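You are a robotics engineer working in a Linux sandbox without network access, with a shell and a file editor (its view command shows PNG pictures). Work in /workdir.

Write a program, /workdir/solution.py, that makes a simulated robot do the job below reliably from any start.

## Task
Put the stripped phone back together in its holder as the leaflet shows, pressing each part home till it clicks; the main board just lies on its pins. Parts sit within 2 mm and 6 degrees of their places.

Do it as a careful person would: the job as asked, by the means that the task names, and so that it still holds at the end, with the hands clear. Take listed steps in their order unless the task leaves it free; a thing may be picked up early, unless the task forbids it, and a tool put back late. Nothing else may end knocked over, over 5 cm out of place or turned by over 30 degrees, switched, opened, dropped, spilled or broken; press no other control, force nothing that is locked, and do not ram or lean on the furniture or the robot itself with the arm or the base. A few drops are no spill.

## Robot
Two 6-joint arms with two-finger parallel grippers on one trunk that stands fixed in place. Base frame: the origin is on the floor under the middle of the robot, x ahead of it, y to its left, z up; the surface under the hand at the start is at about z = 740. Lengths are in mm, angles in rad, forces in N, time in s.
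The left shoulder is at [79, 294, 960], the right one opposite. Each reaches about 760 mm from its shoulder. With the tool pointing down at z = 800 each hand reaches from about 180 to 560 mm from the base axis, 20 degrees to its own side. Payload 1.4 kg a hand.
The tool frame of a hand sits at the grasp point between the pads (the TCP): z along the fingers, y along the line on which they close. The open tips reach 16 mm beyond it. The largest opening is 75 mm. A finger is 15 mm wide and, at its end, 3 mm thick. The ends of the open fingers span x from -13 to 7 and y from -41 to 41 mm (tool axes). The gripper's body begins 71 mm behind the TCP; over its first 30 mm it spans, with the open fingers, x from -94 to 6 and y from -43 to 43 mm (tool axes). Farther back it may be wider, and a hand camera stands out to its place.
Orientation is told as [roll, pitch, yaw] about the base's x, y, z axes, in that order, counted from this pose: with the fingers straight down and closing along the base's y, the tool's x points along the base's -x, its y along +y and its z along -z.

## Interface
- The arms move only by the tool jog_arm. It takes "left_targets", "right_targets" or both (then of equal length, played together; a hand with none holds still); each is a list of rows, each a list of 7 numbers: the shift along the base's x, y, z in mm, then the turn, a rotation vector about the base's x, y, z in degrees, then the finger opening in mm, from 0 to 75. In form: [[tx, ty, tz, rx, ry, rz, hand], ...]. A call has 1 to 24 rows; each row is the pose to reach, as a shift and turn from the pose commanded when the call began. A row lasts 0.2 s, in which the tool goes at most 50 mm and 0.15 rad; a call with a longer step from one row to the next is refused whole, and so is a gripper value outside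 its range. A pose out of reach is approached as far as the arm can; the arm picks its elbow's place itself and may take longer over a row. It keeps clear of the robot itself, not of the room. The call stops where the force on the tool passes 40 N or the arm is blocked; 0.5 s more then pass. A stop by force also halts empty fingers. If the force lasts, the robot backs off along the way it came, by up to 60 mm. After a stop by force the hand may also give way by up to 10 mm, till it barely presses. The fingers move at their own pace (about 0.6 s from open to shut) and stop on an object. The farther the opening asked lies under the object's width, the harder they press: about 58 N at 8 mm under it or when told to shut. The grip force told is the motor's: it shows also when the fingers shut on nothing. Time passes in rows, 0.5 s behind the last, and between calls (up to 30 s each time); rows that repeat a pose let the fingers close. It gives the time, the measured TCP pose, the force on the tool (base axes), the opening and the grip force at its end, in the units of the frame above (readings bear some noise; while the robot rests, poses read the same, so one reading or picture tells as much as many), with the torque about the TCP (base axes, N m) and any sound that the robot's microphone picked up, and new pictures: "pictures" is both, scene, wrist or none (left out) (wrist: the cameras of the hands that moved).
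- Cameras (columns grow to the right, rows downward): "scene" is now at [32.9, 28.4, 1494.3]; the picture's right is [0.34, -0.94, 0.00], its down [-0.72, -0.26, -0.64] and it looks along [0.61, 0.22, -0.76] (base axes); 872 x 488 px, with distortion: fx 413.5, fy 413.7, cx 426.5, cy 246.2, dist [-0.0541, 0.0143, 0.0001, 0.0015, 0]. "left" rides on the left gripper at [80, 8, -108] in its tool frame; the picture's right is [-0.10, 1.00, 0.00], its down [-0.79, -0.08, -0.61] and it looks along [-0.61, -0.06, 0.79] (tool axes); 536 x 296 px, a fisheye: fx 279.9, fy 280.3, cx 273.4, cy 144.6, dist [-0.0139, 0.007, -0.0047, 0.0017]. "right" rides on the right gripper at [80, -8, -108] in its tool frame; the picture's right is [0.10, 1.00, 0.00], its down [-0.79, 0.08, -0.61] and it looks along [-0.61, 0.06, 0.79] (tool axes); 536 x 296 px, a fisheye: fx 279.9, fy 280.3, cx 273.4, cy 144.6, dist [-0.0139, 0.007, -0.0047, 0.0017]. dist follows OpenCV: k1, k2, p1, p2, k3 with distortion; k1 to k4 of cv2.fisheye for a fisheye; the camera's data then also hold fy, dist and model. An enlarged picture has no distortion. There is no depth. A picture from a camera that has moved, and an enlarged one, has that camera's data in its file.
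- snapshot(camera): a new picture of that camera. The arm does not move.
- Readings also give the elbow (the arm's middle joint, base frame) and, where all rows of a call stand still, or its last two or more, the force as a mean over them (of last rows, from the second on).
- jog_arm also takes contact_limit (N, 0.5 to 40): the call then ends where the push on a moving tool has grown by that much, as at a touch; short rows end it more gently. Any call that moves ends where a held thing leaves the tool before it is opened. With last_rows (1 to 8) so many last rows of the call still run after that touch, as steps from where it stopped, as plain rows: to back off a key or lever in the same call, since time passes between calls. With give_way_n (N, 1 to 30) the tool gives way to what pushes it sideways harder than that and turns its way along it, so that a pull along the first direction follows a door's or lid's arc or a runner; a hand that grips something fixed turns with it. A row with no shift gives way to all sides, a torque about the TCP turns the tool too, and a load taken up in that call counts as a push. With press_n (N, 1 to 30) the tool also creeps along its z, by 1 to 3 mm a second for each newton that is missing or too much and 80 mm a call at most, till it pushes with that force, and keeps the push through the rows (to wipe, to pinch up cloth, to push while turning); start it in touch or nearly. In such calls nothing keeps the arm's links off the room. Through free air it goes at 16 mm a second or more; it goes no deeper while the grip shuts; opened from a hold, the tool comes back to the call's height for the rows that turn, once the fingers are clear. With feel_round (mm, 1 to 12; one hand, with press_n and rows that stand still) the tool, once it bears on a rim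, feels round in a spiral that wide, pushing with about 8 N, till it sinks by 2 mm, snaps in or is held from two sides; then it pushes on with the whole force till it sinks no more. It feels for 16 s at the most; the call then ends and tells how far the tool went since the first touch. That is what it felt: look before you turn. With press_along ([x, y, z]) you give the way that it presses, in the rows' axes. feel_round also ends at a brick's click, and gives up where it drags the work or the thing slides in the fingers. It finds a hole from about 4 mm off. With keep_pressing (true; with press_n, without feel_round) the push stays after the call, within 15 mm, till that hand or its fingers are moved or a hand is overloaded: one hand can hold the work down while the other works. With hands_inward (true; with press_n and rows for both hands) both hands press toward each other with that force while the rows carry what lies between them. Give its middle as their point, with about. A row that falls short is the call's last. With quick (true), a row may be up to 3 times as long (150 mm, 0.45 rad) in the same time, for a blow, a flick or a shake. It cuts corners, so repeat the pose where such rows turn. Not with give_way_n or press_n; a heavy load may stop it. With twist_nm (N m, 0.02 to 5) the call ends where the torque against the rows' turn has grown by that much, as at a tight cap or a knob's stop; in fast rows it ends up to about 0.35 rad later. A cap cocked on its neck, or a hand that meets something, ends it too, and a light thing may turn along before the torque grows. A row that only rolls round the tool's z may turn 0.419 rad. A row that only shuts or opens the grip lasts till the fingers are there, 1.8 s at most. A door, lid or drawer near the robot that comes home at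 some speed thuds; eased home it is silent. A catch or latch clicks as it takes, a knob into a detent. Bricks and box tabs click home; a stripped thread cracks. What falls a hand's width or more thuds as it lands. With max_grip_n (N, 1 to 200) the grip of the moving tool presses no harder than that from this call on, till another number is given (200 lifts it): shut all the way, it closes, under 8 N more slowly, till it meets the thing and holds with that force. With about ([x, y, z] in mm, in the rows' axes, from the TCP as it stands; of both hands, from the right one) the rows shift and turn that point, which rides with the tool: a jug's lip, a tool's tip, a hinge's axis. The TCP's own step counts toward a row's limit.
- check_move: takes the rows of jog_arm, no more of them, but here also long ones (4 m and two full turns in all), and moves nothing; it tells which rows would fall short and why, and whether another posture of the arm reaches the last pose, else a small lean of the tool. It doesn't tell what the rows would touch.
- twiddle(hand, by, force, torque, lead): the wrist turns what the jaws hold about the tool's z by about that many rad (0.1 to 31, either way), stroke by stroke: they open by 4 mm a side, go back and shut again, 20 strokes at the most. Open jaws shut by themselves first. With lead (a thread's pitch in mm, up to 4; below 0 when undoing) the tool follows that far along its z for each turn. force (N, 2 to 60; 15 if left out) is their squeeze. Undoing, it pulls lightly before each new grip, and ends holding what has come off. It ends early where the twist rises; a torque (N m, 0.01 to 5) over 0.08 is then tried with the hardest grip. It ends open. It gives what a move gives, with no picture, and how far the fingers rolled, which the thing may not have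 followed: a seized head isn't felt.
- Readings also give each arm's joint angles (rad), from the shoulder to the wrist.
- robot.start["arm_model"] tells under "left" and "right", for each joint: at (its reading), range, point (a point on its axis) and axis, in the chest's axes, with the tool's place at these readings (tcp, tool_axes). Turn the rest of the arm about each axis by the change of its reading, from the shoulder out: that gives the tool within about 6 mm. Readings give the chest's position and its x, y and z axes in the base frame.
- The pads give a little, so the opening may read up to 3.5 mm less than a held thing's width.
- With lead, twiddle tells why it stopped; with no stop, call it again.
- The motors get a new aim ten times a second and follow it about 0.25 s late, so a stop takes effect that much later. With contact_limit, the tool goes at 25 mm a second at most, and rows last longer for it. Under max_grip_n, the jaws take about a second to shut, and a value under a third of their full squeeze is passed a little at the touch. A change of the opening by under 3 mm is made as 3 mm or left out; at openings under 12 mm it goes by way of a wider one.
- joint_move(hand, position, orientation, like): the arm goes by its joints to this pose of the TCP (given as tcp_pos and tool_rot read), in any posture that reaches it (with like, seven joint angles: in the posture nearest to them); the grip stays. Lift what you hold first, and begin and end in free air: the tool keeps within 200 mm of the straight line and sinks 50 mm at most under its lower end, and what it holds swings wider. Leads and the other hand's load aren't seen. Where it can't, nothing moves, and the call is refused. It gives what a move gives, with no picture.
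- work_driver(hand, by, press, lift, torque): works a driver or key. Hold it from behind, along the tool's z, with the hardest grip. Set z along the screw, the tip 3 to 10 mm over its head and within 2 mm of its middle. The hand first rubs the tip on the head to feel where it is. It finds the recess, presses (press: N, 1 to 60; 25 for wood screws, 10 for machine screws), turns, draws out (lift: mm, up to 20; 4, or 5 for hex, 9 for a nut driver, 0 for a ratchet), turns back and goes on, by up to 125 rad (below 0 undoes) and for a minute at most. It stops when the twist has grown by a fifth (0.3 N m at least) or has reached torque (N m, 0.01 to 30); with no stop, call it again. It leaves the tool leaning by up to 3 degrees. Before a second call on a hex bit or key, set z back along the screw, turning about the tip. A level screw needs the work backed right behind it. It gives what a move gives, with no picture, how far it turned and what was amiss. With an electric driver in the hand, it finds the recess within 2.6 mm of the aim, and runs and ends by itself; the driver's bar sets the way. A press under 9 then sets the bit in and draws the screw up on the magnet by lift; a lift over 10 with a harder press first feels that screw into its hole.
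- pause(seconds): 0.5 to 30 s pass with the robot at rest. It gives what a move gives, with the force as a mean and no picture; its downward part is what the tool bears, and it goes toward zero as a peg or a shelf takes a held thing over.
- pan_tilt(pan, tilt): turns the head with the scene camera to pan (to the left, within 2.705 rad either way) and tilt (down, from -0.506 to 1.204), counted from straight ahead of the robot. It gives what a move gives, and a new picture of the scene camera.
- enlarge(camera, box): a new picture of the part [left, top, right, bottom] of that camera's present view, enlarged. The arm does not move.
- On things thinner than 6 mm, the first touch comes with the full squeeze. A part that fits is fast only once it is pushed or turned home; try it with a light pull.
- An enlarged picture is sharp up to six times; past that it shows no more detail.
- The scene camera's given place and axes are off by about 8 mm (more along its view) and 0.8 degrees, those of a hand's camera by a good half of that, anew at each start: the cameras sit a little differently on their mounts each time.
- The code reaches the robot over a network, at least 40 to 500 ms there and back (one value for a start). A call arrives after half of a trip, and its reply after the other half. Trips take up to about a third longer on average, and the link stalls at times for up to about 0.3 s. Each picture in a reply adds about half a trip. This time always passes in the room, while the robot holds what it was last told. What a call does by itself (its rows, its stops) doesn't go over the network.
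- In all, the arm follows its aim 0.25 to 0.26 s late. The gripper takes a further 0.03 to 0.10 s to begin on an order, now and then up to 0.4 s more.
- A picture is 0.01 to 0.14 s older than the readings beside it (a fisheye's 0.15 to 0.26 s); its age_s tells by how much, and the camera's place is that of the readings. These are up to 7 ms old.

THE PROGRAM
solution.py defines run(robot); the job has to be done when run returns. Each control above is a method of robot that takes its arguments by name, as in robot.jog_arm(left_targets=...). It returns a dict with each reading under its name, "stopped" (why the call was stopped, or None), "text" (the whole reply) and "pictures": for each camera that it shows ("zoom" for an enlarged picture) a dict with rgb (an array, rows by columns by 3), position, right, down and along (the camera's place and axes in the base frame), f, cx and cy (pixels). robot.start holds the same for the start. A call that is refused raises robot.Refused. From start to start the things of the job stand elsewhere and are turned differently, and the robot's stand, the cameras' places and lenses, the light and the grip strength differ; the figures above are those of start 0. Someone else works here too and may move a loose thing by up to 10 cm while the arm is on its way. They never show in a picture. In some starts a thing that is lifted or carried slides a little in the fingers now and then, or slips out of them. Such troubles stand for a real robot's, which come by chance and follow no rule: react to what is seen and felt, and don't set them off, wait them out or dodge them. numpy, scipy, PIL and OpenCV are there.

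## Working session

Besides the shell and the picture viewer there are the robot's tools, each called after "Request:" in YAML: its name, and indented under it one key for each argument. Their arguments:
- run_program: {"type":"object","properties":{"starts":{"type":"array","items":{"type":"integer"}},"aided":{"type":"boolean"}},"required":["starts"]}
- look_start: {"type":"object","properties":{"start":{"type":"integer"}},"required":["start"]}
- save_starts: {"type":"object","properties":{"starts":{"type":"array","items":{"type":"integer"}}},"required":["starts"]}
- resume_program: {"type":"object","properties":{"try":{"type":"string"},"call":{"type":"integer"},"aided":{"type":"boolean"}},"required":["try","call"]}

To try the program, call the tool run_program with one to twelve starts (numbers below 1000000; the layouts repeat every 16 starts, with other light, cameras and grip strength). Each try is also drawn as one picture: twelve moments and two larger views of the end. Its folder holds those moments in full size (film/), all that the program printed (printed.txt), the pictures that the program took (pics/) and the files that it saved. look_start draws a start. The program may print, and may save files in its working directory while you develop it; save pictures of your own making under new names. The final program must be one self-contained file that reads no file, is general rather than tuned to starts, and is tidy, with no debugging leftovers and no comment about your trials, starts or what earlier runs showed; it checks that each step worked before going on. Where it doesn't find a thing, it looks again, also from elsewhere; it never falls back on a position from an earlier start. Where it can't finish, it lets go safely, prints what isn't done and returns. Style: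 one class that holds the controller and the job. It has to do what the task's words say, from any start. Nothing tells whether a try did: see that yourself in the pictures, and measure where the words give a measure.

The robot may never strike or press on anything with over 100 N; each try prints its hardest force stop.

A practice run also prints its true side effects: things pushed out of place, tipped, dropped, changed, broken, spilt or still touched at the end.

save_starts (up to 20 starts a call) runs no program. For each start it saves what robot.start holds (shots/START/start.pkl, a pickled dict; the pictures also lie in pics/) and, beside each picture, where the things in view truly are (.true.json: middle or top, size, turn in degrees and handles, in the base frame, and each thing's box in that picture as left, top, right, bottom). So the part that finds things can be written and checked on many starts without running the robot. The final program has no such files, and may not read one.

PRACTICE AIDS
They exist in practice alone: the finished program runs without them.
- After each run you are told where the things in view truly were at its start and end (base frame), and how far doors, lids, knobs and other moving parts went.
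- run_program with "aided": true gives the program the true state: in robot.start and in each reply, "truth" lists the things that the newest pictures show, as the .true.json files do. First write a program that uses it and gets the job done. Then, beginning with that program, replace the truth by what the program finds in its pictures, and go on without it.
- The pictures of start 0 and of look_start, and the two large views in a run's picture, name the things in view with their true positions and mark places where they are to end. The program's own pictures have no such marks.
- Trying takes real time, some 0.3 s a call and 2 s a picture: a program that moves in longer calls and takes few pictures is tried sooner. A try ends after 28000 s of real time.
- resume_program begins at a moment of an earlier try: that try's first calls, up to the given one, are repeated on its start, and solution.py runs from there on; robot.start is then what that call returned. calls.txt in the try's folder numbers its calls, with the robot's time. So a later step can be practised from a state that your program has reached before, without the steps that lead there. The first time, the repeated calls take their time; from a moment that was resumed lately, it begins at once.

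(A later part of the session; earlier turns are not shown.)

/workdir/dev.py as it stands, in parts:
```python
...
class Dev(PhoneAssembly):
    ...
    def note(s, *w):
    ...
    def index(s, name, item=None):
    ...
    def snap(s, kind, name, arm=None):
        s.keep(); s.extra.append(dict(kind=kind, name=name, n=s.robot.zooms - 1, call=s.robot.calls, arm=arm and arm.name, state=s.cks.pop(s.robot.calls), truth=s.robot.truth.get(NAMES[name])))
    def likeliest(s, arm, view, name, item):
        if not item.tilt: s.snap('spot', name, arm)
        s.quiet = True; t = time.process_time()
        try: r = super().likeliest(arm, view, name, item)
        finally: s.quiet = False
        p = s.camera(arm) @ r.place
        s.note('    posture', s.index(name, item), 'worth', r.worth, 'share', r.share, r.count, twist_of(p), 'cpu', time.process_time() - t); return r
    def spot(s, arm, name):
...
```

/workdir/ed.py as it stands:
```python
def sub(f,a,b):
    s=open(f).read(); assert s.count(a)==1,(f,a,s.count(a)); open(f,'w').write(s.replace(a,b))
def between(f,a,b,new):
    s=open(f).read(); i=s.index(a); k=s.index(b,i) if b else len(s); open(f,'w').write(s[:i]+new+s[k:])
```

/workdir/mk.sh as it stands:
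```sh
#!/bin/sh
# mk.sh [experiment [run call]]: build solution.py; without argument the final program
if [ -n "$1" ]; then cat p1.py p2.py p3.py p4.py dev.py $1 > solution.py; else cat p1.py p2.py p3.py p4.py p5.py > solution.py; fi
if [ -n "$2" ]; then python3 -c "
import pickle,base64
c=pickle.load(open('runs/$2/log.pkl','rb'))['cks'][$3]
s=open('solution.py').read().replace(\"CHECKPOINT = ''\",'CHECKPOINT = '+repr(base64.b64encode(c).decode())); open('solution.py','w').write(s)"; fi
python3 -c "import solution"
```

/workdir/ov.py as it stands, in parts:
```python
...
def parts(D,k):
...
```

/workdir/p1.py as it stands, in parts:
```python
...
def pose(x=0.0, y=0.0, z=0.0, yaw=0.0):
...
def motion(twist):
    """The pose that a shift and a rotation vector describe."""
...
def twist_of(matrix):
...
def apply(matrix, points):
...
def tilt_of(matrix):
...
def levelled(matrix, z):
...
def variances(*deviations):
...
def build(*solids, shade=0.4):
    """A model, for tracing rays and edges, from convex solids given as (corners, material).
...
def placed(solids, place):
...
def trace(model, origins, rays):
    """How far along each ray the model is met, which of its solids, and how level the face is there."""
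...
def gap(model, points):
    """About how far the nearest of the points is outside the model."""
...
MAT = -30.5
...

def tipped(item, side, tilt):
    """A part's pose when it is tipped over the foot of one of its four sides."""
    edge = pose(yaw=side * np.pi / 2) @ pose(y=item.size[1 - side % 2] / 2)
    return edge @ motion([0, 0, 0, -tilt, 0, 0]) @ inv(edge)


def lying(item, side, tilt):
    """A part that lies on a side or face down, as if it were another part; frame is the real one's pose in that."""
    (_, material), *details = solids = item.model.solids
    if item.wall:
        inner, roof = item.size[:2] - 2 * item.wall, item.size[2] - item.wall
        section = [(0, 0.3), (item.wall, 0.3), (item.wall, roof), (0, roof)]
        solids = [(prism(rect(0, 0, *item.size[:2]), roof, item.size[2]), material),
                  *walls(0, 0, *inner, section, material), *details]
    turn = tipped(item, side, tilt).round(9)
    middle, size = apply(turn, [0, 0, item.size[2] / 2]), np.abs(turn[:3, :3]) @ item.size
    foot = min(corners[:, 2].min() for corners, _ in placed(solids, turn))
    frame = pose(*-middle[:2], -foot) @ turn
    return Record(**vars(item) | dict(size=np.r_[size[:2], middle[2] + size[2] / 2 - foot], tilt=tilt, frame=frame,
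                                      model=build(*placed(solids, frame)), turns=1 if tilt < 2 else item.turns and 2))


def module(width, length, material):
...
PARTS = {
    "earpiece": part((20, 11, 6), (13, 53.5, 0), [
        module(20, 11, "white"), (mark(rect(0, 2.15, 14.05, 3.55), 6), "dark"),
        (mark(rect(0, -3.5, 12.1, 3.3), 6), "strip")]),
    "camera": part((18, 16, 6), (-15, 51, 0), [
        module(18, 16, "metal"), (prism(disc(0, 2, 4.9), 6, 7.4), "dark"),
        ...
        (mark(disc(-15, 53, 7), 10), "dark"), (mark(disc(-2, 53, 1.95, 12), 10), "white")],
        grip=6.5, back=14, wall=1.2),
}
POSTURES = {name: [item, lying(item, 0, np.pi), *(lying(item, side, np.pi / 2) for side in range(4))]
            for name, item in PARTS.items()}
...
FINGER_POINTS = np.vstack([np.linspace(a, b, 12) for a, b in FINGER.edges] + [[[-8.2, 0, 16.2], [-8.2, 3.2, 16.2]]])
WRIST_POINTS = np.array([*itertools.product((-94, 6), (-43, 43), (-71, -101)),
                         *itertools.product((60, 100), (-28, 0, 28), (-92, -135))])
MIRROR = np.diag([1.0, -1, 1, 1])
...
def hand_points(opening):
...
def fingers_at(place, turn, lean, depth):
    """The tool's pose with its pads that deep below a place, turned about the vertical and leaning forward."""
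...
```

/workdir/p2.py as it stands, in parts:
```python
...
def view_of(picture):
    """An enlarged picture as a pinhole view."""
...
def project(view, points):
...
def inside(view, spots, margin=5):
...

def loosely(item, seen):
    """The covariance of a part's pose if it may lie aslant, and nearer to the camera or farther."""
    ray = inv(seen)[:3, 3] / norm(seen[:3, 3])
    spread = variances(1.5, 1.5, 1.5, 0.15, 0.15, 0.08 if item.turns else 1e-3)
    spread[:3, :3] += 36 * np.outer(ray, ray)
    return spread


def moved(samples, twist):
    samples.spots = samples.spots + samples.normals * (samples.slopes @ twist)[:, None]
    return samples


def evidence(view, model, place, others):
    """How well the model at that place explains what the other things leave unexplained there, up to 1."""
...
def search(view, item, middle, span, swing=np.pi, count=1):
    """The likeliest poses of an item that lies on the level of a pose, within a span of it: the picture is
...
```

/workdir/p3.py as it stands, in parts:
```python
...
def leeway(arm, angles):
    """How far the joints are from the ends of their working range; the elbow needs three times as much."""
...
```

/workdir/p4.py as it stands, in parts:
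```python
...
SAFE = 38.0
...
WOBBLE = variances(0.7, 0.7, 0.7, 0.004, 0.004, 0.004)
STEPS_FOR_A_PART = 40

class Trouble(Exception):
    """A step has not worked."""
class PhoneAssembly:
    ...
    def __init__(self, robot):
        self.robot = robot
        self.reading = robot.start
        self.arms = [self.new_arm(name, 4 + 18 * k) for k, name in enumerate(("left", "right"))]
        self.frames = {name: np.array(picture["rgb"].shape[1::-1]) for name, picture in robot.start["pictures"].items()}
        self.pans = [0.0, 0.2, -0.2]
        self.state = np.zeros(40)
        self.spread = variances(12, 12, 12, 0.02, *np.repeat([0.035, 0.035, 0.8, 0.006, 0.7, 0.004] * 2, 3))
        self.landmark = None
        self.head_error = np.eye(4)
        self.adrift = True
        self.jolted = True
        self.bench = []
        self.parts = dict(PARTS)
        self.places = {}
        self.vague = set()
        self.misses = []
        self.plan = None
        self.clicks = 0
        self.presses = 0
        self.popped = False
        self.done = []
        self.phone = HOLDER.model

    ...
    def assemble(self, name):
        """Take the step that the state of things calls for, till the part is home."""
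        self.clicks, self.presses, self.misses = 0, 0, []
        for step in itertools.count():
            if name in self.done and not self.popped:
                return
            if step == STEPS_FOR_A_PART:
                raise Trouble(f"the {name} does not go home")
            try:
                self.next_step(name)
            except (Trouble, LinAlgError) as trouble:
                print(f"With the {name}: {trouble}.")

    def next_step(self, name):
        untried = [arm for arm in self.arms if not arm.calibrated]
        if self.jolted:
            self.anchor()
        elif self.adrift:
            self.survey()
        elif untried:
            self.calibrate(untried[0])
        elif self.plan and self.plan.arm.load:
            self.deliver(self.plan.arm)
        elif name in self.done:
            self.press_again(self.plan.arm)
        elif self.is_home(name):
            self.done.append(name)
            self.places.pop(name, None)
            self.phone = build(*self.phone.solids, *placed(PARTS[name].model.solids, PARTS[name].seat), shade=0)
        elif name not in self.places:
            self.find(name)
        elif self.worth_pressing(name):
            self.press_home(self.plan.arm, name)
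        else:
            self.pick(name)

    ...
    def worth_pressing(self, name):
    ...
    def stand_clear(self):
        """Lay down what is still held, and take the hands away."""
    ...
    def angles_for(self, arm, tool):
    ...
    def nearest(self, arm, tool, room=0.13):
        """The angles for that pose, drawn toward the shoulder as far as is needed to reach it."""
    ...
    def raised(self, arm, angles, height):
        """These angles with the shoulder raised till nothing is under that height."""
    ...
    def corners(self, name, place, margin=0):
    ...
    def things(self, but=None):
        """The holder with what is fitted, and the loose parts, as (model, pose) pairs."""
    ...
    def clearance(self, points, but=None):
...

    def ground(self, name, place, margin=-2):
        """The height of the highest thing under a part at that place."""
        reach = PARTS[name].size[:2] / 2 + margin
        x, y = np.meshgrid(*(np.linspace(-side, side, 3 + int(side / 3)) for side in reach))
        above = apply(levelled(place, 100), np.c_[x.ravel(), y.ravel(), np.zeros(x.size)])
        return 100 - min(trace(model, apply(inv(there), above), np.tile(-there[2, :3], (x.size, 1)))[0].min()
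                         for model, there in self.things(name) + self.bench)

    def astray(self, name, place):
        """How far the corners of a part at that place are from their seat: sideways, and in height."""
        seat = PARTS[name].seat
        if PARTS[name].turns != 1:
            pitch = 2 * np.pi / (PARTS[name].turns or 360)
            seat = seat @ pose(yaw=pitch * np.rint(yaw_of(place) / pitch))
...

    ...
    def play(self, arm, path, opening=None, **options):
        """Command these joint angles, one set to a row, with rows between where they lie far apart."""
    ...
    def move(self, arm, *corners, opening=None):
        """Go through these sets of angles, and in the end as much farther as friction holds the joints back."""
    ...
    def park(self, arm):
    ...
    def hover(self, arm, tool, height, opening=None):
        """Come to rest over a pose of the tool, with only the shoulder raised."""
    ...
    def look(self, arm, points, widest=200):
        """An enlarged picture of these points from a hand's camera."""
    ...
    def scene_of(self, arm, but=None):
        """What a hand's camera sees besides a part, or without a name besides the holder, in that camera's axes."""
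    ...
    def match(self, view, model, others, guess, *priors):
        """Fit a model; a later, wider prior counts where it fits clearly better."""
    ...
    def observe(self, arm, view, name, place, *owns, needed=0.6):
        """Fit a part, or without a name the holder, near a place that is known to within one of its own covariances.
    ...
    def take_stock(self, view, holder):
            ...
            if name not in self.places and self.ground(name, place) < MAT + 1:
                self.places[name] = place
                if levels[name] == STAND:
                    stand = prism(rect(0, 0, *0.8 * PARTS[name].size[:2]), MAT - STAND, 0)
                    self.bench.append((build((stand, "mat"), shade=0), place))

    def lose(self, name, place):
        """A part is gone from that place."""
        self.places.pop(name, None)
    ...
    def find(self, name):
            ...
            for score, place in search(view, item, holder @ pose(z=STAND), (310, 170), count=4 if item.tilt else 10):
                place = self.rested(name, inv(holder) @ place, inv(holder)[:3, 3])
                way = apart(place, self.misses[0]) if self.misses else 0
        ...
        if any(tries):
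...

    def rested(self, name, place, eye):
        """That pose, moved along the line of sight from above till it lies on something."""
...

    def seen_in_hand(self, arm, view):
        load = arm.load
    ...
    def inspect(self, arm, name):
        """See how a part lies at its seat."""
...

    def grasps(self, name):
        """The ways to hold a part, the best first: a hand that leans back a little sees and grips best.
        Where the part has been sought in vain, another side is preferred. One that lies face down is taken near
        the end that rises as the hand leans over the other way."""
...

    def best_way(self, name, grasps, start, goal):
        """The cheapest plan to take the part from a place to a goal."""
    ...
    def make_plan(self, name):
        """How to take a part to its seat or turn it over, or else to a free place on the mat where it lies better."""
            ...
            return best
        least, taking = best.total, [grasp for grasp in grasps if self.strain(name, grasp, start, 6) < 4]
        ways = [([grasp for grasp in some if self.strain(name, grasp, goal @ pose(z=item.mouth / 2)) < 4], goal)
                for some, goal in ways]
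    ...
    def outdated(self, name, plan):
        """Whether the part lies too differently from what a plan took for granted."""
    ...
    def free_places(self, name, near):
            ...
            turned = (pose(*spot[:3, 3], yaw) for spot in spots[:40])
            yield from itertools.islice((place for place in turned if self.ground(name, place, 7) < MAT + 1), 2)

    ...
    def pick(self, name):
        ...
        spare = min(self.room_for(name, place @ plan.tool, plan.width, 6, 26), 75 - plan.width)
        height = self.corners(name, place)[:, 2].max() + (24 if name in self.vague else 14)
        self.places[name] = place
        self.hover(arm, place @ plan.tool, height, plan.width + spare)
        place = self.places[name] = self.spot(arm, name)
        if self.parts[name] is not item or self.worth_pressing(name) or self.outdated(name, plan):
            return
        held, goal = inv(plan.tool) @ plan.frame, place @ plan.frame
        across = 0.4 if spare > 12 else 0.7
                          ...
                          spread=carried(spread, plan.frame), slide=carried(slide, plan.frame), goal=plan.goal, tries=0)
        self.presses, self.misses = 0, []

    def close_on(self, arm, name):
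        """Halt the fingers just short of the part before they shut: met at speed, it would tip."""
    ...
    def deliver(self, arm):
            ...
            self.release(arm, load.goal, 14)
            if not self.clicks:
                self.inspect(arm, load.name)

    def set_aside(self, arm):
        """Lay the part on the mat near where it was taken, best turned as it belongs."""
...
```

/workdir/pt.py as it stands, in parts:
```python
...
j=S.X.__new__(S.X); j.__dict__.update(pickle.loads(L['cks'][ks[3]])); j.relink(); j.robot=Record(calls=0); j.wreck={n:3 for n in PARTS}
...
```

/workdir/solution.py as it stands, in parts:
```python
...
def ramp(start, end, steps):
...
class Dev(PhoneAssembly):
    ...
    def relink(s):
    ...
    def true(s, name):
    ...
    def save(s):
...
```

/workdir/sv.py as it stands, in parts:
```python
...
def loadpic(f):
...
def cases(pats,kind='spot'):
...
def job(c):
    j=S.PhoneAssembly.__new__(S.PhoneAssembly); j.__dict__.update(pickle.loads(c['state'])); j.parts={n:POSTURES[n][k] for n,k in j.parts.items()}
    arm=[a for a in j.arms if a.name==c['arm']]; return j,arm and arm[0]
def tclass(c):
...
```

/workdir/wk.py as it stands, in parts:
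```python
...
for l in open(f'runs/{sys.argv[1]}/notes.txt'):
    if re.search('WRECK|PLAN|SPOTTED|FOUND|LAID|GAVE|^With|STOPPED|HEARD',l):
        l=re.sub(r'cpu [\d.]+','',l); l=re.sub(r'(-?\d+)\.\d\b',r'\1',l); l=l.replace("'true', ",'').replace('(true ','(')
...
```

```bash
cd /workdir; cp p4.py p4_v11a.py; cat > e15.py <<'E'
from ed import *
sub('p1.py',"grip=6.5, back=14, wall=1.2)","grip=6.5, back=14, wall=1.8)")
sub('p1.py','''WRIST_POINTS = np.array([*itertools.product((-94, 6), (-43, 43), (-71, -101)),
''','''WRIST_POINTS = np.array([*itertools.product((-94, 6), np.linspace(-43, 43, 12), (-71, -101)),
''')
sub('p1.py','''    return Record(**vars(item) | dict(size=np.r_[size[:2], middle[2] + size[2] / 2 - foot], tilt=tilt, frame=frame,
                                      model=build(*placed(solids, frame)), turns=1 if tilt < 2 else item.turns and 2))
''','''    return Record(**vars(item) | dict(
        size=np.r_[size[:2], middle[2] + size[2] / 2 - foot], model=build(*placed(solids, frame)), frame=frame,
        tilt=tilt, turns=1 if tilt < 2 else item.turns and 2, grip=item.grip if item.turns else 0.65 * size[2]))
''')
sub('p1.py','''def tipped(item, side, tilt):''','''def footprint(item, margin=0):
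    """Points all over the underside of a part, and so far round it."""
    x, y = np.meshgrid(*(np.linspace(-side, side, 3 + int(side / 3)) for side in item.size[:2] / 2 + margin))
    return np.c_[x.ravel(), y.ravel(), np.zeros(x.size)]


def tipped(item, side, tilt):''')
between('p2.py','def loosely','def moved','''def loosely(item, seen, aslant):
    """The covariance of the pose of a part that is roughly found: it may be nearer to the camera or farther,
    and much so if it lies aslant."""
    ray, (height, tilt, depth) = inv(seen)[:3, 3] / norm(seen[:3, 3]), (1.5, 0.15, 6) if aslant else (0.5, 0.015, 1.4)
    spread = variances(1.5, 1.5, height, tilt, tilt, 0.08 if item.turns else 1e-3)
    spread[:3, :3] += depth ** 2 * np.outer(ray, ray)
    return spread


''')
f='p4.py'
sub(f,"STEPS_FOR_A_PART = 40","STEPS_FOR_A_PART = 60")
sub(f,"        self.misses = []\n        self.plan = None","        self.misses = []\n        self.failures = []\n        self.plan = None")
sub(f,"self.clicks, self.presses, self.misses = 0, 0, []\n        for step","self.clicks, self.presses, self.misses, self.failures = 0, 0, [], []\n        for step")
sub(f,'''        elif self.worth_pressing(name):
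            self.press_home''','''        elif name in self.vague:
            self.examine(name)
        elif self.worth_pressing(name):
            self.press_home''')
between(f,"    def ground(self","    def astray",'''    def ground(self, name, place, item=None, margin=-2):
        """The height of the highest thing under a part at that place."""
        above = apply(levelled(place, 100), footprint(item or PARTS[name], margin))
        return 100 - min(trace(model, apply(inv(there), above), np.tile(-there[2, :3], (len(above), 1)))[0].min()
                         for model, there in self.things(name) + self.bench)

''')
sub(f,"self.ground(name, place, 7)","self.ground(name, place, margin=7)")
sub(f,"place = self.rested(name, inv(holder) @ place, inv(holder)[:3, 3])","place = self.rested(name, item, inv(holder) @ place, inv(holder))")
between(f,"    def rested(self","    def seen_in_hand",'''    def rested(self, name, item, place, camera):
        """That pose, moved along the line of sight from above till it lies flat on something."""
        ray = (place[:3, 3] - camera[:3, 3]) / (place[2, 3] - camera[2, 3])
        for z in np.arange(10, MAT - 8, -2):
            ground = self.ground(name, pose(*ray * (z - place[2, 3])) @ place, item)
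            if ground > z - 1:
                break
        z = min(ground, z + 2)
        return levelled(pose(*ray * (z - place[2, 3])) @ place, z)

    def examine(self, name):
        """Look closely at a part whose place is only roughly known, from where a hand's camera sees it best."""
        place = self.places[name]
        top = self.corners(name, place)[:, 2].max()
        over = levelled(place, top + 28 - self.parts[name].size[2])
        way = self.best_way(name, self.grasps(name), over, over)
        if way.total == np.inf:
            self.lose(name, place)
            raise Trouble("it is out of reach")
        self.failures.append((way.arm, way.start @ way.tool))
        self.hover(way.arm, way.start @ way.tool @ pose(x=-10), top + 24, 75)
        self.places[name] = self.spot(way.arm, name)
        self.failures.pop()

    def spot(self, arm, name):
        """Measure where a part lies with a hand's camera; if it is not just where it was thought, seek it nearby."""
        item, place = self.parts[name], self.places[name]
        if name not in self.vague:
            turn, tilted = 0.04 if item.turns else 1e-3, tilt_of(place) > 0.03
            own = variances(2, 2, 1, 0.05, 0.05, turn) if tilted else variances(2, 2, 0.2, 0.004, 0.004, turn)
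            found = self.observe(arm, self.look(arm, self.corners(name, place, 8)), name, place, own, needed=0.76)
            if found is not None:
                return found
        view, results = self.look(arm, self.corners(name, place, 30)), []
        for aslant in (False, True):
            results += [self.likeliest(arm, view, name, posture, aslant) for posture in POSTURES[name]]
            best = max(results, key=lambda result: result.rank + 0.05 * (result.item is item))
            if best.share > 0.88 and best.worth > 1:
                break
        self.vague.discard(name)
        if best.worth < max(0.55, 0.8 - 0.07 * len(self.misses)):
            self.lose(name, place)
            raise Trouble("it is not where it was")
        real = best.place @ best.item.frame
        item = self.parts[name] = min(POSTURES[name], key=lambda posture: tilt_of(real @ inv(posture.frame)))
        found = real @ inv(item.frame)
        flat = self.rested(name, item, found, self.camera(arm))
        return flat if tilt_of(found) < 0.07 and abs(flat[2, 3] - found[2, 3]) < 3 else found

    def likeliest(self, arm, view, name, item, aslant):
        """The best fit of a part in one posture near where it is thought to be, flat on what is under it or aslant.
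        Of fits that are worth the same, the one with more edges ranks higher: marks, or the rim of a hollow."""
        scene, camera, place = self.scene_of(arm, name), self.camera(arm), self.places[name]

        def tried(guess):
            seen = inv(camera) @ (guess if aslant else self.rested(name, item, guess, camera))
            result = self.match(view, item.model, scene, seen, loosely(item, seen, aslant))
            worth = result.share * min(1, result.count / 45) + 0.5 * evidence(view, item.model, result.place, scene)
            if aslant:
                unsupported = abs(self.clearance(apply(camera @ result.place, footprint(item)), name))
                worth -= 0.15 + 0.03 * max(0, unsupported - 2)
            return Record(item=item, place=camera @ result.place, share=result.share, worth=worth,
                          rank=worth + 0.35 * np.log(1 + result.share * result.count))

        level = levelled(place, place[2, 3] if aslant else self.ground(name, place, item))
        guesses = [camera @ guess for _, guess in search(view, item, inv(camera) @ level, (35, 35), count=3)]
        results = [tried(guess) for guess in guesses + [place] * (item is self.parts[name])]
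        best = max(results, key=lambda result: result.worth)
        if best.share < 0.88:
            top = pose(z=item.size[2])
            turns = [(0, 0, 1.57), (0, 0, 3.14), (0, 0, -1.57), (0.5, 0, 0), (-0.5, 0, 0), (0, 0.5, 0), (0, -0.5, 0)]
            results += [tried(best.place @ top @ motion([0, 0, 0, *turn]) @ inv(top)) for turn in turns[:3 + 4 * aslant]]
        return max(results, key=lambda result: result.worth)

''')
between(f,'        Where the part has been sought in vain','    def best_way','''        One that lies face down is taken near the end that rises as the hand leans over the other way."""
        item, found = self.parts[name], []
        leans = np.radians(range(-42, 45, 12) if item.tilt else range(-34, 45, 4))
        for lean, arm, turn in itertools.product(leans, self.arms, np.radians(range(0, 360, 90 if item.turns else 15))):
            width, length = item.size[1::-1] if abs(np.sin(turn)) > 0.5 else item.size[:2]
            back = np.sign(lean) * np.clip(length / 2 - 6, 0, 20) * (item.tilt > 2) if item.tilt else item.back
            frame = pose(z=item.size[2], yaw=turn) @ pose(y=shift * length - back)
            if width < 66 and abs(shift * length - back) < length / 2 - 3:
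                found.append(Record(arm=arm, turn=turn, lean=lean, width=width, frame=frame, landing=None,
                                    tool=frame @ fingers_at((0, 0, 0), 0, lean, item.grip),
                                    cost=1.3 * abs(lean + 0.25) - 0.3 + 3 * abs(shift)))
        return sorted(found, key=lambda grasp: grasp.cost)

    def strain(self, name, grasp, place, spare=3.5):
        """What it costs, with the part at that place, to be near the end of the arm's reach, near other things,
        and near where the hand has failed before."""
        tool = place @ grasp.tool
        room = leeway(grasp.arm, self.angles_for(grasp.arm, tool))
        if room < 0.02:
            return np.inf
        clear = self.clearance(apply(tool, hand_points(grasp.width + spare)), name)
        failed = sum(arm is grasp.arm and norm(twist_of(inv(tool) @ there) * np.repeat([1, 100], 3)) < 30
                     for arm, there in self.failures)
        return 250 * max(0, 0.14 - room) ** 2 + 2.5 * max(0, 0.8 - clear) + 0.5 * failed

''')
sub(f,"    def grasps(self, name):","    def grasps(self, name, shift=0.0):")
sub(f,'''        least, taking = best.total, [grasp for grasp in grasps if self.strain(name, grasp, start, 6) < 4]
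''','''        least, taking = best.total, []
        for shift in (0, 0.28, -0.28):
            taking += [grasp for grasp in self.grasps(name, shift) if self.strain(name, grasp, start, 6) < 4]
        taking.sort(key=lambda grasp: grasp.cost)
''')
sub(f,'''        height = self.corners(name, place)[:, 2].max() + (24 if name in self.vague else 14)
        self.places[name] = place
        self.hover(arm, place @ plan.tool, height, plan.width + spare)
        place = self.places[name] = self.spot(arm, name)
        if self.parts[name] is not item or self.worth_pressing(name) or self.outdated(name, plan):
            return
''','''        self.places[name] = place
        self.failures.append((arm, place @ plan.tool))
        self.hover(arm, place @ plan.tool, self.corners(name, place)[:, 2].max() + 14, plan.width + spare)
        place = self.places[name] = self.spot(arm, name)
        if self.parts[name] is not item or self.worth_pressing(name) or self.outdated(name, plan):
            return
''')
sub(f,"        self.presses, self.misses = 0, []\n\n    def close_on","        self.presses, self.misses, self.failures = 0, [], []\n\n    def close_on")
sub(f,'''        if not self.clicks:
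            self.inspect(arm, name)

    def press_again''','''        if not self.clicks and self.presses < 3:
            self.inspect(arm, name)

    def press_again''')
sub('dev.py','''    def likeliest(s, arm, view, name, item):
        if not item.tilt: s.snap('spot', name, arm)''','''    def likeliest(s, arm, view, name, item, aslant):
        if not item.tilt and not aslant: s.snap('spot', name, arm)''')
sub('dev.py',"r = super().likeliest(arm, view, name, item)","r = super().likeliest(arm, view, name, item, aslant)")
sub('dev.py','''        p = s.camera(arm) @ r.place
        s.note('    posture', s.index(name, item), 'worth', r.worth, 'share', r.share, r.count, twist_of(p), 'cpu', time.process_time() - t); return r''','''        s.note('    posture', s.index(name, item), 'aslant' * aslant, 'worth', r.worth, 'rank', r.rank, 'share', r.share, twist_of(r.place), 'cpu', time.process_time() - t); return r''')
sub('sv.py',"j.__dict__.update(pickle.loads(c['state']));","j.failures=[]; j.__dict__.update(pickle.loads(c['state']));")
E
python3 e15.py && ./mk.sh && cat pt.py | head -30; python3 wk.py 041_start13 1560 1640 | cut -c1-170; awk '/^\[1600 /,/^\[1610 /' runs/041_start13/notes.txt | cut -c1-200
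```

```text
# planner test offline from a checkpoint
import pickle,time,sys,numpy as np
import solution as S
from solution import *
L=pickle.load(open('runs/039_start96/log.pkl','rb'))
ks=sorted(L['cks']); print(ks[:8])
j=S.X.__new__(S.X); j.__dict__.update(pickle.loads(L['cks'][ks[3]])); j.relink(); j.robot=Record(calls=0); j.wreck={n:3 for n in PARTS}
print(j.done,list(j.places))
for name in PARTS:
    j.wreck[name]=3; j.make_plan(name); j.wreck[name]=0
    keep=j.places[name]
    for k in (1,2,3):
        if k>1 and name not in('shield','back cover'): continue
        j.parts[name]=POSTURES[name][k]
        for yaw in (0,0.8):
            j.places[name]=pose(150*np.sign(keep[0,3]),-30 if keep[0,3]>0 else -10,MAT,yaw) if name!='back cover' else pose(-170,30,MAT,yaw)
            try: j.make_plan(name)
            except Trouble as e: print(name,k,e)
    j.parts[name]=PARTS[name]; j.places.pop(name)
[1562] HEARD snap
[1564] NO WRECK back cover
[1564] PLAN back cover left 180 10 2.03 posture 0  from [-205 42 -30 0 0 172] to [-220 40 -30 0 0 60]
With the back cover: it is not where it was.
[1574] FOUND back cover 0  [-153 30 -30 0 0 172] ([564, 132, 751] 81.00 0 [746, 756])
[1574] PLAN back cover left 180 14 0.34 posture 0  from [-153 30 -30 0 0 172] to [-200 20 -30 -0 -0 -100]
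[1577] SPOTTED back cover 0 [-156 29 -30 0 0 171] tilt 0 ([564, 132, 751] 81.00 0 [746, 756])
[1598] LAID ([558, 173, 751] 170.00 0 [746, 756])
[1598] PLAN back cover left 0 26 0.61 posture 0  from [-198 23 -30 -0 -0 -100] to [0 0 0 0 0 0]
[1602] SPOTTED back cover 0 [-200 23 -33 -0 -0 -100] tilt 0 ([558, 173, 751] 170.00 0 [746, 756])
[1607] STOPPED stopped in row 6 (left hand): the force on the tool passed its limit at 40 N (the readings are from after the stop); the commanded pose
With the back cover: the left arm was stopped.
[1610] PLAN back cover left 0 26 1.39 posture 0  from [-200 23 -33 -0 -0 -100] to [0 0 0 0 0 0]
[1614] SPOTTED back cover 0 [-199 23 -33 -0 -0 -100] tilt 0 ([558, 173, 751] 170.00 0 [746, 756])
```

```bash
cd /workdir; cat > sv6.py <<'E'
from sv import *
import collections
def truep(c):
    x,y,z=c['truth']['centre']; return np.array([-(y+(75 if c['run'].endswith('14') else 25)),x-531,z-776.5])
def work(c):
    j,arm=job(c); name=c['name']; view=view_of(loadpic(c['file'])); j.look=lambda *a:view; j.vague.add(name); t=time.process_time()
    try: p=j.spot(arm,name)
    except Trouble: return 'rej',c,'',time.process_time()-t
    real=p@j.parts[name].frame; e=apply(real,[0,0,PARTS[name].size[2]/2])-truep(c); tl=np.degrees(tilt_of(real))
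    ok=norm(e[:2])<8 and abs(e[2])<3 and abs(tl-c['truth']['tilt'])<8
    return 'ok' if ok else 'wrong',c,f't{tl:.0f} {e.round().astype(int).tolist()}',time.process_time()-t
if __name__=='__main__':
    C=cases(sys.argv[1:]); seen=collections.Counter(); D=[]
    for c in C:
        j,arm=job(c); view=view_of(loadpic(c['file'])); p=apply(inv(j.camera(arm)),truep(c))
        c['vis']=bool(inside(view,project(view,p),20)) and norm((truep(c)-j.places[c['name']][:3,3])[:2])<40
        key=(c['run'],c['name'],tuple(np.round(np.array(c['truth']['centre'])/4)),tclass(c),c['vis'])
        seen[key]+=1
        if seen[key]<=(2 if c['vis'] else 1): D.append(c)
    with mp.Pool(2) as P: R=P.map(work,D,1)
    for i,(k,c,s,t) in enumerate(R):
        if k!='ok': print(i,k,c['run'],c['call'],c['name'],'T',c['truth']['tilt'],'' if c['vis'] else 'INVIS',s)
    print(collections.Counter(r[0] for r in R),np.mean([r[3] for r in R]))
E
OMP_NUM_THREADS=1 OPENBLAS_NUM_THREADS=1 timeout 570 python3 sv6.py '041*'
```

```text
1 rej 041_start0 104 earpiece T 180  
27 rej 041_start0 1151 main board T 180 INVIS 
31 wrong 041_start0 1833 shield T 180  t0 [0, -1, 0]
32 rej 041_start0 1851 shield T 178  
33 rej 041_start0 1859 shield T 178 INVIS 
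34 wrong 041_start0 1880 shield T 178  t87 [-50, -22, -9]
48 wrong 041_start13 418 charging port T 180  t90 [-1, -5, 5]
51 rej 041_start13 630 motor T 28  
59 wrong 041_start13 944 shield T 90  t105 [-3, -1, -3]
65 rej 041_start13 1569 back cover T 0 INVIS 
96 wrong 041_start14 1128 main board T 0  t0 [-6, 6, -1]
103 rej 041_start14 2045 back cover T 180 INVIS 
108 rej 041_start8 103 earpiece T 180  
109 wrong 041_start8 111 earpiece T 180  t93 [4, 1, 7]
125 wrong 041_start8 648 motor T 180  t180 [1, -5, -3]
127 wrong 041_start8 732 motor T 180  t153 [4, -4, 3]
131 wrong 041_start8 917 loudspeaker T 180  t90 [2, 3, 6]
133 wrong 041_start8 1236 loudspeaker T 180  t180 [-5, -7, 0]
134 wrong 041_start8 1244 loudspeaker T 180  t180 [-5, -7, 0]
135 rej 041_start8 1306 main board T 162  
136 rej 041_start8 1311 main board T 162  
137 rej 041_start8 1319 main board T 180 INVIS 
138 rej 041_start8 1344 main board T 180  
139 rej 041_start8 1362 main board T 180  
140 rej 041_start8 1507 shield T 90  
145 wrong 041_start8 1661 shield T 0  t0 [0, -9, 2]
146 rej 041_start8 1684 shield T 0  
147 rej 041_start8 1692 shield T 0 INVIS 
148 wrong 041_start8 1842 battery T 169  t168 [-8, -8, 3]
149 rej 041_start8 1847 battery T 169  
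151 wrong 041_start8 1975 back cover T 176 INVIS t0 [47, 19, 2]
Counter({'ok': 124, 'rej': 17, 'wrong': 14}) 5.541475506954839
```

```bash
cd /workdir; cat > sv7.py <<'E'
from sv3 import *
import itertools
def run(cnt,up,e,thr=0.66,show=False,hol=0.35):
    n=collections.Counter()
    for i,r in enumerate(R):
        hollow=r['name'] in('shield','back cover')
        def W(d): return d['share']*min(1,d['count']/45)+e*(max(d['e'],-0.1))-(0.15+0.03*max(0,abs(d['rest'])-2))*(d['kind']=='loose')
        B=[max((d for d in r['out'] if d['k']==k and d['kind']==kind),key=W) for k in range(6) for kind in('flat','loose')]
        d=max(B,key=lambda d:W(d)+(hol if hollow else cnt)*np.log(1+d['share']*d['count'])+0.05*d['cur']+up*(d['k']==0)*(not hollow))
        k='rej' if W(d)<thr else 'ok' if abs(d['tilt']-r['truth']['tilt'])<12 and np.linalg.norm((d['centre']-r['true'])[:2])<12 else 'wrong'
        n[k]+=1
        if show and k!='ok' and r['vis']: print(i,k,r['name'],r['truth']['tilt'],d['k'],d['kind'],round(W(d),2),round(d['tilt']))
    return dict(n)
for cnt,up,e in itertools.product((0,0.15,0.35),(0,0.1),(0.5,0.8)): print(cnt,up,e,run(cnt,up,e))
run(0,0.1,0.5,show=True)
E
python3 sv7.py
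```

```text
0 0 0.5 {'ok': 130, 'wrong': 12, 'rej': 13}
0 0 0.8 {'ok': 132, 'wrong': 14, 'rej': 9}
0 0.1 0.5 {'ok': 132, 'wrong': 10, 'rej': 13}
0 0.1 0.8 {'ok': 134, 'rej': 9, 'wrong': 12}
0.15 0 0.5 {'ok': 132, 'wrong': 10, 'rej': 13}
0.15 0 0.8 {'ok': 133, 'wrong': 13, 'rej': 9}
0.15 0.1 0.5 {'ok': 132, 'wrong': 10, 'rej': 13}
0.15 0.1 0.8 {'ok': 132, 'wrong': 13, 'rej': 10}
0.35 0 0.5 {'ok': 131, 'wrong': 11, 'rej': 13}
0.35 0 0.8 {'ok': 132, 'wrong': 13, 'rej': 10}
0.35 0.1 0.5 {'ok': 131, 'wrong': 11, 'rej': 13}
0.35 0.1 0.8 {'ok': 132, 'wrong': 13, 'rej': 10}
4 wrong earpiece 180 1 loose 1.11 168
31 wrong shield 180 0 flat 1.19 1
32 rej shield 178 1 flat 0.62 178
34 wrong shield 178 2 loose 0.8 87
51 rej motor 28 0 flat 0.6 0
59 wrong shield 90 2 loose 0.92 105
108 rej earpiece 180 0 loose 0.62 7
109 wrong earpiece 180 4 loose 0.83 93
127 wrong motor 180 0 flat 0.75 0
131 wrong loudspeaker 180 2 flat 0.88 90
136 rej main board 162 1 loose 0.64 162
138 rej main board 180 1 flat 0.47 179
139 rej main board 180 2 loose 0.49 68
140 wrong shield 90 2 loose 0.73 104
146 wrong shield 0 1 flat 0.81 179
149 rej battery 169 1 loose 0.59 169
```

```bash
cd /workdir; python3 - <<'E'
from ed import *
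sub('p4.py','''            worth = result.share * min(1, result.count / 45) + 0.5 * evidence(view, item.model, result.place, scene)
''','''            explained = max(-0.1, evidence(view, item.model, result.place, scene))
            worth = result.share * min(1, result.count / 45) + 0.5 * explained
''')
sub('p4.py',"0.35 * np.log","0.3 * np.log")
E
cat > x9.py <<'E'


class X(Dev):
    """Drops parts on their way, then lets the job recover them."""
    def __init__(s, robot):
        s.rng = np.random.default_rng(int(abs(sum(robot.start['left_tcp_pos'])) * 10) + SEED)
        s.names = [list(PARTS)[s.rng.integers(5)]] * MODULE + list(PARTS)[5:]
        s.drops = {n: DROPS for n in PARTS}; s.row = None
        super().__init__(robot)
    def run(s):
        try:
            for name in s.names:
                if name in s.done: continue
                try: s.assemble(name)
                except Trouble:
                    s.note('GAVE UP', name)
                    for arm in s.arms:
                        if arm.load: s.set_aside(arm)
        finally: s.stand_clear()
        s.note('DONE', s.done)
    def next_step(s, name):
        if s.robot.calls > CAP: raise StopIteration
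        super().next_step(name)
    def order(s, control, **a):
        if s.row is not None and control == 'jog_arm':
            for rows in (v for k, v in a.items() if k.endswith('targets')):
                for r in rows[:s.row]: r[6] = 0
        super().order(control, **a)
    def insert(s, arm, name):
        if not s.drops[name]: return super().insert(arm, name)
        s.drops[name] -= 1
        here = s.tool(arm); x = (s.tool(arm) @ arm.load.place)[0, 3]
        goal = s.raised(arm, s.nearest(arm, PARTS[name].seat @ s.plan.tool, 0), SAFE)
        up = SAFE + s.rng.uniform(0, 40)
        for other in s.arms:
            if other is not arm: s.park(other)
        way = [s.raised(arm, q, up) for q in ramp(arm.command, goal, 8)]
        s.move(arm, s.raised(arm, arm.command, up))
        s.row = int(s.rng.integers(0, 5)); opening = s.width(arm) + s.rng.uniform(3.5, 8)
        place, arm.load = arm.load.place, None
        try: s.play(arm, way, opening)
        finally: row, s.row = s.row, None
        s.lose(name, s.tool(arm) @ place)
        s.robot.snapshot(camera='scene'); s.note('DROPPED', name, 'row', row, 'up', up, s.true(name))
        raise Trouble('it was dropped')


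SEED, MODULE, DROPS, CAP = 0, 0, 2, 750


def run(robot):
    import sys
    out = sys.stdout; sys.stdout = open('notes.txt', 'w')
    job = X(robot)
    try: job.run()
    except Exception: traceback.print_exc(file=sys.stdout)
    finally:
        job.save(); sys.stdout.close(); sys.stdout = out
        print(*open('notes.txt').read().splitlines()[-2:], sep='\n')
E
sed -i 's/WRECK|PLAN/DROPPED|DONE|Error|WRECK|PLAN/' wk.py
./mk.sh x9.py; cat > pt3.py <<'E'
import pickle,time,sys,numpy as np
import solution as S
from solution import *
def load(run,call):
    L=pickle.load(open(f'runs/{run}/log.pkl','rb'))
    j=S.X.__new__(S.X); j.failures=[]; j.__dict__.update(pickle.loads(L['cks'][call])); j.relink(); j.robot=Record(calls=0); return j
if __name__=='__main__':
  for run,call,name in [('041_start14',1119,'main board'),('041_start14',1116,'main board'),('041_start0',1172,'main board'),('041_start8',1306,'main board'),('041_start8',1368,'main board'),('041_start0',721,'motor')]:
    j=load(run,call)
    for k in range(4):
        try: p=j.make_plan(name); j.failures.append((p.arm,p.start@p.tool))
        except Trouble as e: print(e); break
E
python3 pt3.py | cut -c1-200
```

```text
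Traceback (most recent call last):
  File "/workdir/pt3.py", line 11, in <module>
    try: p=j.make_plan(name); j.failures.append((p.arm,p.start@p.tool))
           ~~~~~~~~~~~^^^^^^
  File "/workdir/solution.py", line 1697, in make_plan
    t = time.process_time(); p = super().make_plan(name)
                                 ~~~~~~~~~~~~~~~~~^^^^^^
  File "/workdir/solution.py", line 1413, in make_plan
    item, start, grasps = self.parts[name], self.places[name], self.grasps(name)
                                            ~~~~~~~~~~~^^^^^^
KeyError: 'main board'
```

```bash
cd /workdir; python3 - <<'E'
from ed import *
sub('pt3.py',"    j=load(run,call)\n","    j=load(run,call); print(run,call)\n    if name not in j.places: j.places[name]=j.misses[-1]\n")
E
python3 pt3.py | cut -c1-200
```

```text
041_start14 1119
it is out of reach
041_start14 1116
[0 2417s] PLAN main board right 90 22 11.21 posture 0  from [-154.3 -86.7 -30.5 -0.0 -0.0 -131.6] to [0.0 28.0 2.4 0.0 0.0 0.0] cpu 5.97
[0 2417s] PLAN main board right 90 22 11.71 posture 0  from [-154.3 -86.7 -30.5 -0.0 -0.0 -131.6] to [0.0 28.0 2.4 0.0 0.0 0.0] cpu 6.16
[0 2417s] PLAN main board right 90 22 12.21 posture 0  from [-154.3 -86.7 -30.5 -0.0 -0.0 -131.6] to [0.0 28.0 2.4 0.0 0.0 0.0] cpu 6.23
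[0 2417s] PLAN main board right 90 22 12.71 posture 0  from [-154.3 -86.7 -30.5 -0.0 -0.0 -131.6] to [0.0 28.0 2.4 0.0 0.0 0.0] cpu 6.42
041_start0 1172
[0 2107s] PLAN main board right 90 -42 1.19 posture 1 LANDS 0 from [226.1 -66.8 -30.5 0.0 0.0 9.1] to [175.6 -66.9 10.8 121.5 44.2 -88.6] cpu 3.93
[0 2107s] PLAN main board right 90 -42 1.19 posture 1 LANDS 0 from [226.1 -66.8 -30.5 -0.0 -0.0 -170.9] to [175.6 -66.9 10.8 121.5 44.2 -88.6] cpu 3.97
[0 2107s] PLAN main board right 90 -42 1.69 posture 1 LANDS 0 from [226.1 -66.8 -30.5 0.0 0.0 9.1] to [175.6 -66.9 10.8 121.5 44.2 -88.6] cpu 3.95
[0 2107s] PLAN main board right 90 -42 1.69 posture 1 LANDS 0 from [226.1 -66.8 -30.5 -0.0 -0.0 -170.9] to [175.6 -66.9 10.8 121.5 44.2 -88.6] cpu 3.98
041_start8 1306
[0 2580s] PLAN main board right 90 -6 0.73 posture 1  from [160.6 -12.1 -24.9 18.1 12.0 -110.3] to [158.3 -39.7 -30.5 0.0 0.0 0.0] cpu 20.21
[0 2580s] PLAN main board right 90 -6 1.23 posture 1  from [160.6 -12.1 -24.9 18.1 12.0 -110.3] to [158.3 -39.7 -30.5 0.0 0.0 0.0] cpu 22.55
[0 2580s] PLAN main board right 90 18 1.27 posture 1  from [160.6 -12.1 -24.9 18.1 12.0 -110.3] to [158.3 -39.7 -30.5 0.0 0.0 0.0] cpu 24.70
[0 2580s] PLAN main board right 90 -6 1.73 posture 1  from [160.6 -12.1 -24.9 18.1 12.0 -110.3] to [158.3 -39.7 -30.5 0.0 0.0 0.0] cpu 29.16
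041_start8 1368
[0 2790s] PLAN main board left 90 42 1.92 posture 1 LANDS 0 from [100.2 -6.5 -30.5 -0.0 -0.0 -169.7] to [-132.9 -65.8 12.4 121.5 -44.2 88.6] cpu 3.82
[0 2790s] PLAN main board left 90 42 2.42 posture 1 LANDS 0 from [100.2 -6.5 -30.5 -0.0 -0.0 -169.7] to [-132.9 -65.8 12.4 121.5 -44.2 88.6] cpu 3.91
[0 2790s] PLAN main board left 90 42 2.92 posture 1 LANDS 0 from [100.2 -6.5 -30.5 -0.0 -0.0 -169.7] to [-132.9 -65.8 12.4 121.5 -44.2 88.6] cpu 3.84
[0 2790s] PLAN main board right 90 6 0.16 posture 1  from [100.2 -6.5 -30.5 -0.0 -0.0 -169.7] to [162.3 -36.3 -30.5 0.0 0.0 0.0] cpu 21.82
041_start0 721
[0 1335s] PLAN motor left 90 18 6.46 posture 2 LANDS 0 from [-116.8 -60.0 -33.6 -7.0 -7.9 -75.2] to [-133.5 -36.3 -18.6 55.4 -32.0 -54.0] cpu 3.83
[0 1335s] PLAN motor right 90 42 6.90 posture 2 LANDS 0 from [-116.8 -60.0 -33.6 -7.0 -7.9 -75.2] to [-113.5 -76.3 -12.5 55.4 -32.0 -54.0] cpu 4.05
[0 1335s] PLAN motor left 90 42 6.90 posture 2 LANDS 0 from [-116.8 -60.0 -33.6 -7.0 -7.9 -75.2] to [-132.6 -58.7 -12.5 50.7 -42.5 -71.7] cpu 3.86
[0 1335s] PLAN motor left 90 18 6.96 posture 2 LANDS 0 from [-116.8 -60.0 -33.6 -7.0 -7.9 -75.2] to [-133.5 -36.3 -18.6 55.4 -32.0 -54.0] cpu 3.91
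```

```bash
cd /workdir; cat > pt4.py <<'E'
from pt3 import *
j=load('041_start14',1116); name='main board'; st=j.places[name]
print([(twist_of(p).round(1)) for m,p in j.bench]); print({n:twist_of(p).round(0) for n,p in j.places.items()})
for g in j.grasps(name):
    if g.arm.name=='left' and round(np.degrees(g.lean)) in(-34,-14,6,26):
        t=st@g.tool; print(round(np.degrees(g.turn)),round(np.degrees(g.lean)),round(leeway(g.arm,j.angles_for(g.arm,t)),2),[round(float(gap(m,apply(inv(p),apply(t,hand_points(g.width+6))))),1) for m,p in j.things(name)+j.bench])
j=load('041_start0',1172); p=j.make_plan(name); t=p.start@p.tool
print([(twist_of(q).round(1)) for m,q in j.bench]); print([round(float(gap(m,apply(inv(q),apply(t,hand_points(48))))),1) for m,q in j.things(name)+j.bench])
print(apply(t,[[-94,0,-71],[-94,0,-101],[-94,0,-140],[0,0,16]]))
E
python3 pt4.py | cut -c1-600
```

```text
[array([-2.1,  3.6,  0. ,  0. ,  0. ,  0. ]), array([106.3,  13.5, -22.5,   0. ,   0. ,  -1.2]), array([-182. ,  -64. ,  -22.5,    0. ,   -0. ,    0.1]), array([182.5,  33.5, -22.5,   0. ,   0. ,  -0.3]), array([103.6, -46.2, -22.5,   0. ,  -0. ,   0.4]), array([102.9,  74. , -22.5,   0. ,  -0. ,   0.3]), array([-106.8,  -52.8,  -22.5,    0. ,    0. ,    0. ]), array([-106.6,    9. ,  -22.5,    0. ,   -0. ,    0.5]), array([-107.9,   67.6,  -22.5,    0. ,    0. ,   -0.3])]
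{'back cover': array([-207.,   20.,  -31.,    0.,   -0.,    1.]), 'battery': array([182.,  33., -22.,   0.,   0.,  -0.]), 'shield': array([-107.,    9.,  -22.,    0.,   -0.,    1.]), 'main board': array([-154.,  -87.,  -30.,   -0.,   -0.,   -2.])}
0 -14 0.37 [24.0, 35.0, 166.5, 45.1, -1.4, 171.1, 18.8, 166.1, 145.8, 173.2, 13.4, 38.1, 101.5]
90 -14 -1.0 [21.0, 22.8, 182.4, 28.5, -1.4, 150.4, -0.6, 186.0, 125.1, 162.3, 13.8, 28.4, 52.4]
180 -14 0.28 [50.9, 17.4, 199.0, 43.5, -1.4, 215.5, 8.6, 198.3, 190.2, 218.1, 15.0, 37.6, 56.4]
270 -14 -1.0 [44.6, 43.7, 215.4, 76.5, -1.4, 193.4, -0.3, 218.9, 168.1, 204.4, 30.4, 62.8, 112.1]
0 -34 0.36 [15.6, 34.3, 166.0, 54.3, -1.4, 165.2, 18.2, 165.3, 139.9, 165.8, 13.0, 43.8, 113.6]
90 -34 -1.0 [8.7, 13.8, 173.7, 8.9, -1.4, 130.5, -0.5, 177.2, 105.2, 143.8, 4.5, 12.7, 27.5]
180 -34 0.14 [50.1, 3.6, 236.3, 40.5, -1.4, 230.6, 4.7, 239.9, 205.3, 243.6, 14.3, 39.9, 54.5]
270 -34 -1.0 [46.8, 42.8, 236.5, 75.5, -1.4, 235.4, -0.1, 240.0, 210.1, 243.5, 29.7, 62.2, 136.7]
0 6 0.26 [26.6, 35.0, 180.9, 41.5, -1.4, 181.4, 19.6, 180.2, 156.1, 186.3, 13.3, 39.9, 88.4]
90 6 0.31 [32.4, 33.7, 193.3, 42.1, -1.4, 178.4, -0.6, 196.8, 153.1, 188.3, 19.8, 42.7, 75.3]
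180 6 0.34 [46.7, 25.9, 198.7, 45.1, -1.4, 198.1, 12.8, 197.9, 172.8, 196.2, 13.6, 43.5, 75.3]
270 6 -1.02 [40.5, 44.2, 197.2, 72.2, -1.4, 157.1, -1.2, 200.7, 131.8, 170.7, 30.4, 60.6, 88.4]
0 26 0.1 [35.2, 31.1, 206.3, 37.7, -1.4, 195.8, 16.5, 209.9, 170.5, 204.5, 13.2, 40.0, 78.6]
90 26 0.36 [41.0, 40.8, 208.3, 58.0, -1.4, 209.1, -0.1, 211.9, 183.8, 216.8, 25.7, 56.5, 98.8]
180 26 0.38 [30.4, 32.9, 198.4, 46.0, -1.4, 182.2, 16.0, 199.8, 156.9, 186.4, 11.3, 43.7, 88.5]
270 26 -1.07 [21.6, 37.6, 180.5, 43.0, -1.4, 123.9, -0.2, 184.0, 98.6, 139.9, 25.6, 46.8, 46.8]
[0 2107s] PLAN main board right 90 -42 1.19 posture 1 LANDS 0 from [226.1 -66.8 -30.5 0.0 0.0 9.1] to [175.6 -66.9 10.8 121.5 44.2 -88.6] cpu 3.90
[array([0., 0., 0., 0., 0., 0.]), array([-178.5,  -66.5,  -22.5,    0. ,    0. ,    0.1]), array([107.7,   9.3, -22.5,   0. ,   0. ,  -1.2]), array([-104.4,    6. ,  -22.5,    0. ,   -0. ,    0.5]), array([-104.6,   64.6,  -22.5,    0. ,   -0. ,   -0.3]), array([-104.4,  -55.2,  -22.5,    0. ,    0. ,   -0. ]), array([184.8,  28.8, -22.5,   0. ,  -0. ,  -0.3]), array([105.4,  69.8, -22.5,   0. ,   0. ,   0.3]), array([104.6, -50.4, -22.5,   0. ,  -0. ,   0.4])]
[15.3, 218.4, 151.4, 36.6, 0.9, 220.4, 20.7, 123.7, 182.2, 160.5, 39.0, 83.3, 4.3]
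[[ 87.54 -89.04 -22.25]
 [ 67.72 -92.21   0.04]
 [ 41.95 -96.34  29.03]
 [214.   -68.79 -24.01]]
```

```bash
cd /workdir; python3 - <<'E'
import pickle
L=pickle.load(open('runs/041_start0/log.pkl','rb'))['log']
for i in (1164,1165,1166,1179,1195,1207,1269):
    k,kw,r=L[i]; h='right'
    print(i+1,r[h+'_contact_force'],r[h+'_torque'],r.get('right_mean force'),r[h+'_tcp_pos'],r[h+'_tool_rot'],r['right_elbow'],r['right_joint angles'])
print(L[1269][2]['text'][:600])
E
ls runs/041_start0/film; ls runs/041_start0/pics | grep -v json | awk -F_ '$1>1150 && $1<1230' | head -3; ls runs/041_start0/pics | grep scene.png | tr '\n' ' '
```

```text
1165 [-2.1, -1.5, 0.2] [0.01, -0.03, -0.01] None [465.5, -222.9, 771.3] [-0.028, 0.712, 1.714] [279.0, -175.1, 1085.0] [0.518, 1.075, 0.0, 1.351, 0.988, 2.238, -1.112]
1166 [-6.2, -3.7, 8.0] [0.75, -0.07, 0.11] [-6.07, -3.64, 8.25] [465.2, -223.9, 770.3] [-0.023, 0.715, 1.717] [279.9, -174.9, 1084.1] [0.517, 1.08, 0.0, 1.349, 0.991, 2.239, -1.112]
1167 [-3.3, -2.0, 2.1] [0.26, -0.07, 0.1] None [465.8, -223.3, 771.2] [-0.024, 0.716, 1.716] [279.9, -175.1, 1084.9] [0.517, 1.079, 0.0, 1.347, 0.993, 2.239, -1.112]
1180 [-5.6, -3.1, 9.3] [0.84, -0.13, 0.06] [-5.28, -3.24, 9.37] [466.1, -224.3, 771.7] [-0.022, 0.729, 1.716] [281.1, -174.0, 1081.9] [0.517, 1.089, 0.0, 1.335, 1.007, 2.25, -1.103]
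1196 [-6.1, -2.2, 11.7] [1.11, -0.14, 0.19] [-5.73, -2.77, 11.73] [467.4, -225.3, 772.1] [-0.022, 0.733, 1.719] [281.1, -175.0, 1081.9] [0.515, 1.089, 0.0, 1.335, 1.004, 2.255, -1.112]
1208 [-5.5, -2.0, 11.5] [1.09, -0.09, 0.2] [-4.6, -1.7, 11.24] [466.6, -224.7, 771.4] [-0.024, 0.73, 1.719] [281.2, -175.0, 1083.0] [0.517, 1.087, 0.0, 1.34, 0.998, 2.253, -1.11]
1270 [-1.2, 0.0, 1.3] [0.4, -0.1, 0.1] None [467.1, -224.2, 773.6] [-0.04, 0.74, 1.717] [279.1, -174.0, 1085.0] [0.522, 1.079, 0.0, 1.354, 0.984, 2.267, -1.11]
time: 2250.8
left_tcp_pos: [298.6, 385.7, 971.3]
left_tool_rot: [0.007, -0.044, 0.0]
left_contact_force: [1.0, 0.5, 0.4]
left_torque: [0.02, -0.03, 0.01]
left_opening: 71.4
left_gripper_force: 0.0
left_joint angles: [-0.298, 0.049, 0.0, 1.803, 1.246, 1.566, -0.298]
left_elbow: [92.1, 310.0, 1224.0]
right_tcp_pos: [467.1, -224.2, 773.6]
right_tool_rot: [-0.04, 0.74, 1.717]
right_contact_force: [-1.2, 0.0, 1.3]
right_torque: [0.4, -0.1, 0.1]
right_opening: 48.1
right_gripper_force: 0.0
right_joint angles: [0.522, 1.079, 0.0, 1.354, 0.984, 2.267, -1.11]
right_elbow: [279.1, -174.0, 1085.0]
right 
00_0s.png
01_175s.png
02_387s.png
03_821s.png
04_1276s.png
05_1792s.png
06_2031s.png
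07_2549s.png
08_3160s.png
09_3521s.png
10_3746s.png
11_4000s.png
1153_zoom.png
1156_zoom.png
1163_zoom.png
000_scene.png 006_scene.png 090_scene.png 1005_scene.png 1077_scene.png 1086_scene.png 1111_scene.png 1133_scene.png 1201_scene.png 1208_scene.png 120_scene.png 157_scene.png 1792_scene.png 1816_scene.png 186_scene.png 1915_scene.png 1923_scene.png 1931_scene.png 1957_scene.png 1967_scene.png 2052_scene.png 2060_scene.png 2155_scene.png 215_scene.png 2183_scene.png 239_scene.png 315_scene.png 339_scene.png 381_scene.png 404_scene.png 428_scene.png 513_scene.png 535_scene.png 564_scene.png 588_scene.png 642_scene.png 673_scene.png 695_scene.png 998_scene.png 
```

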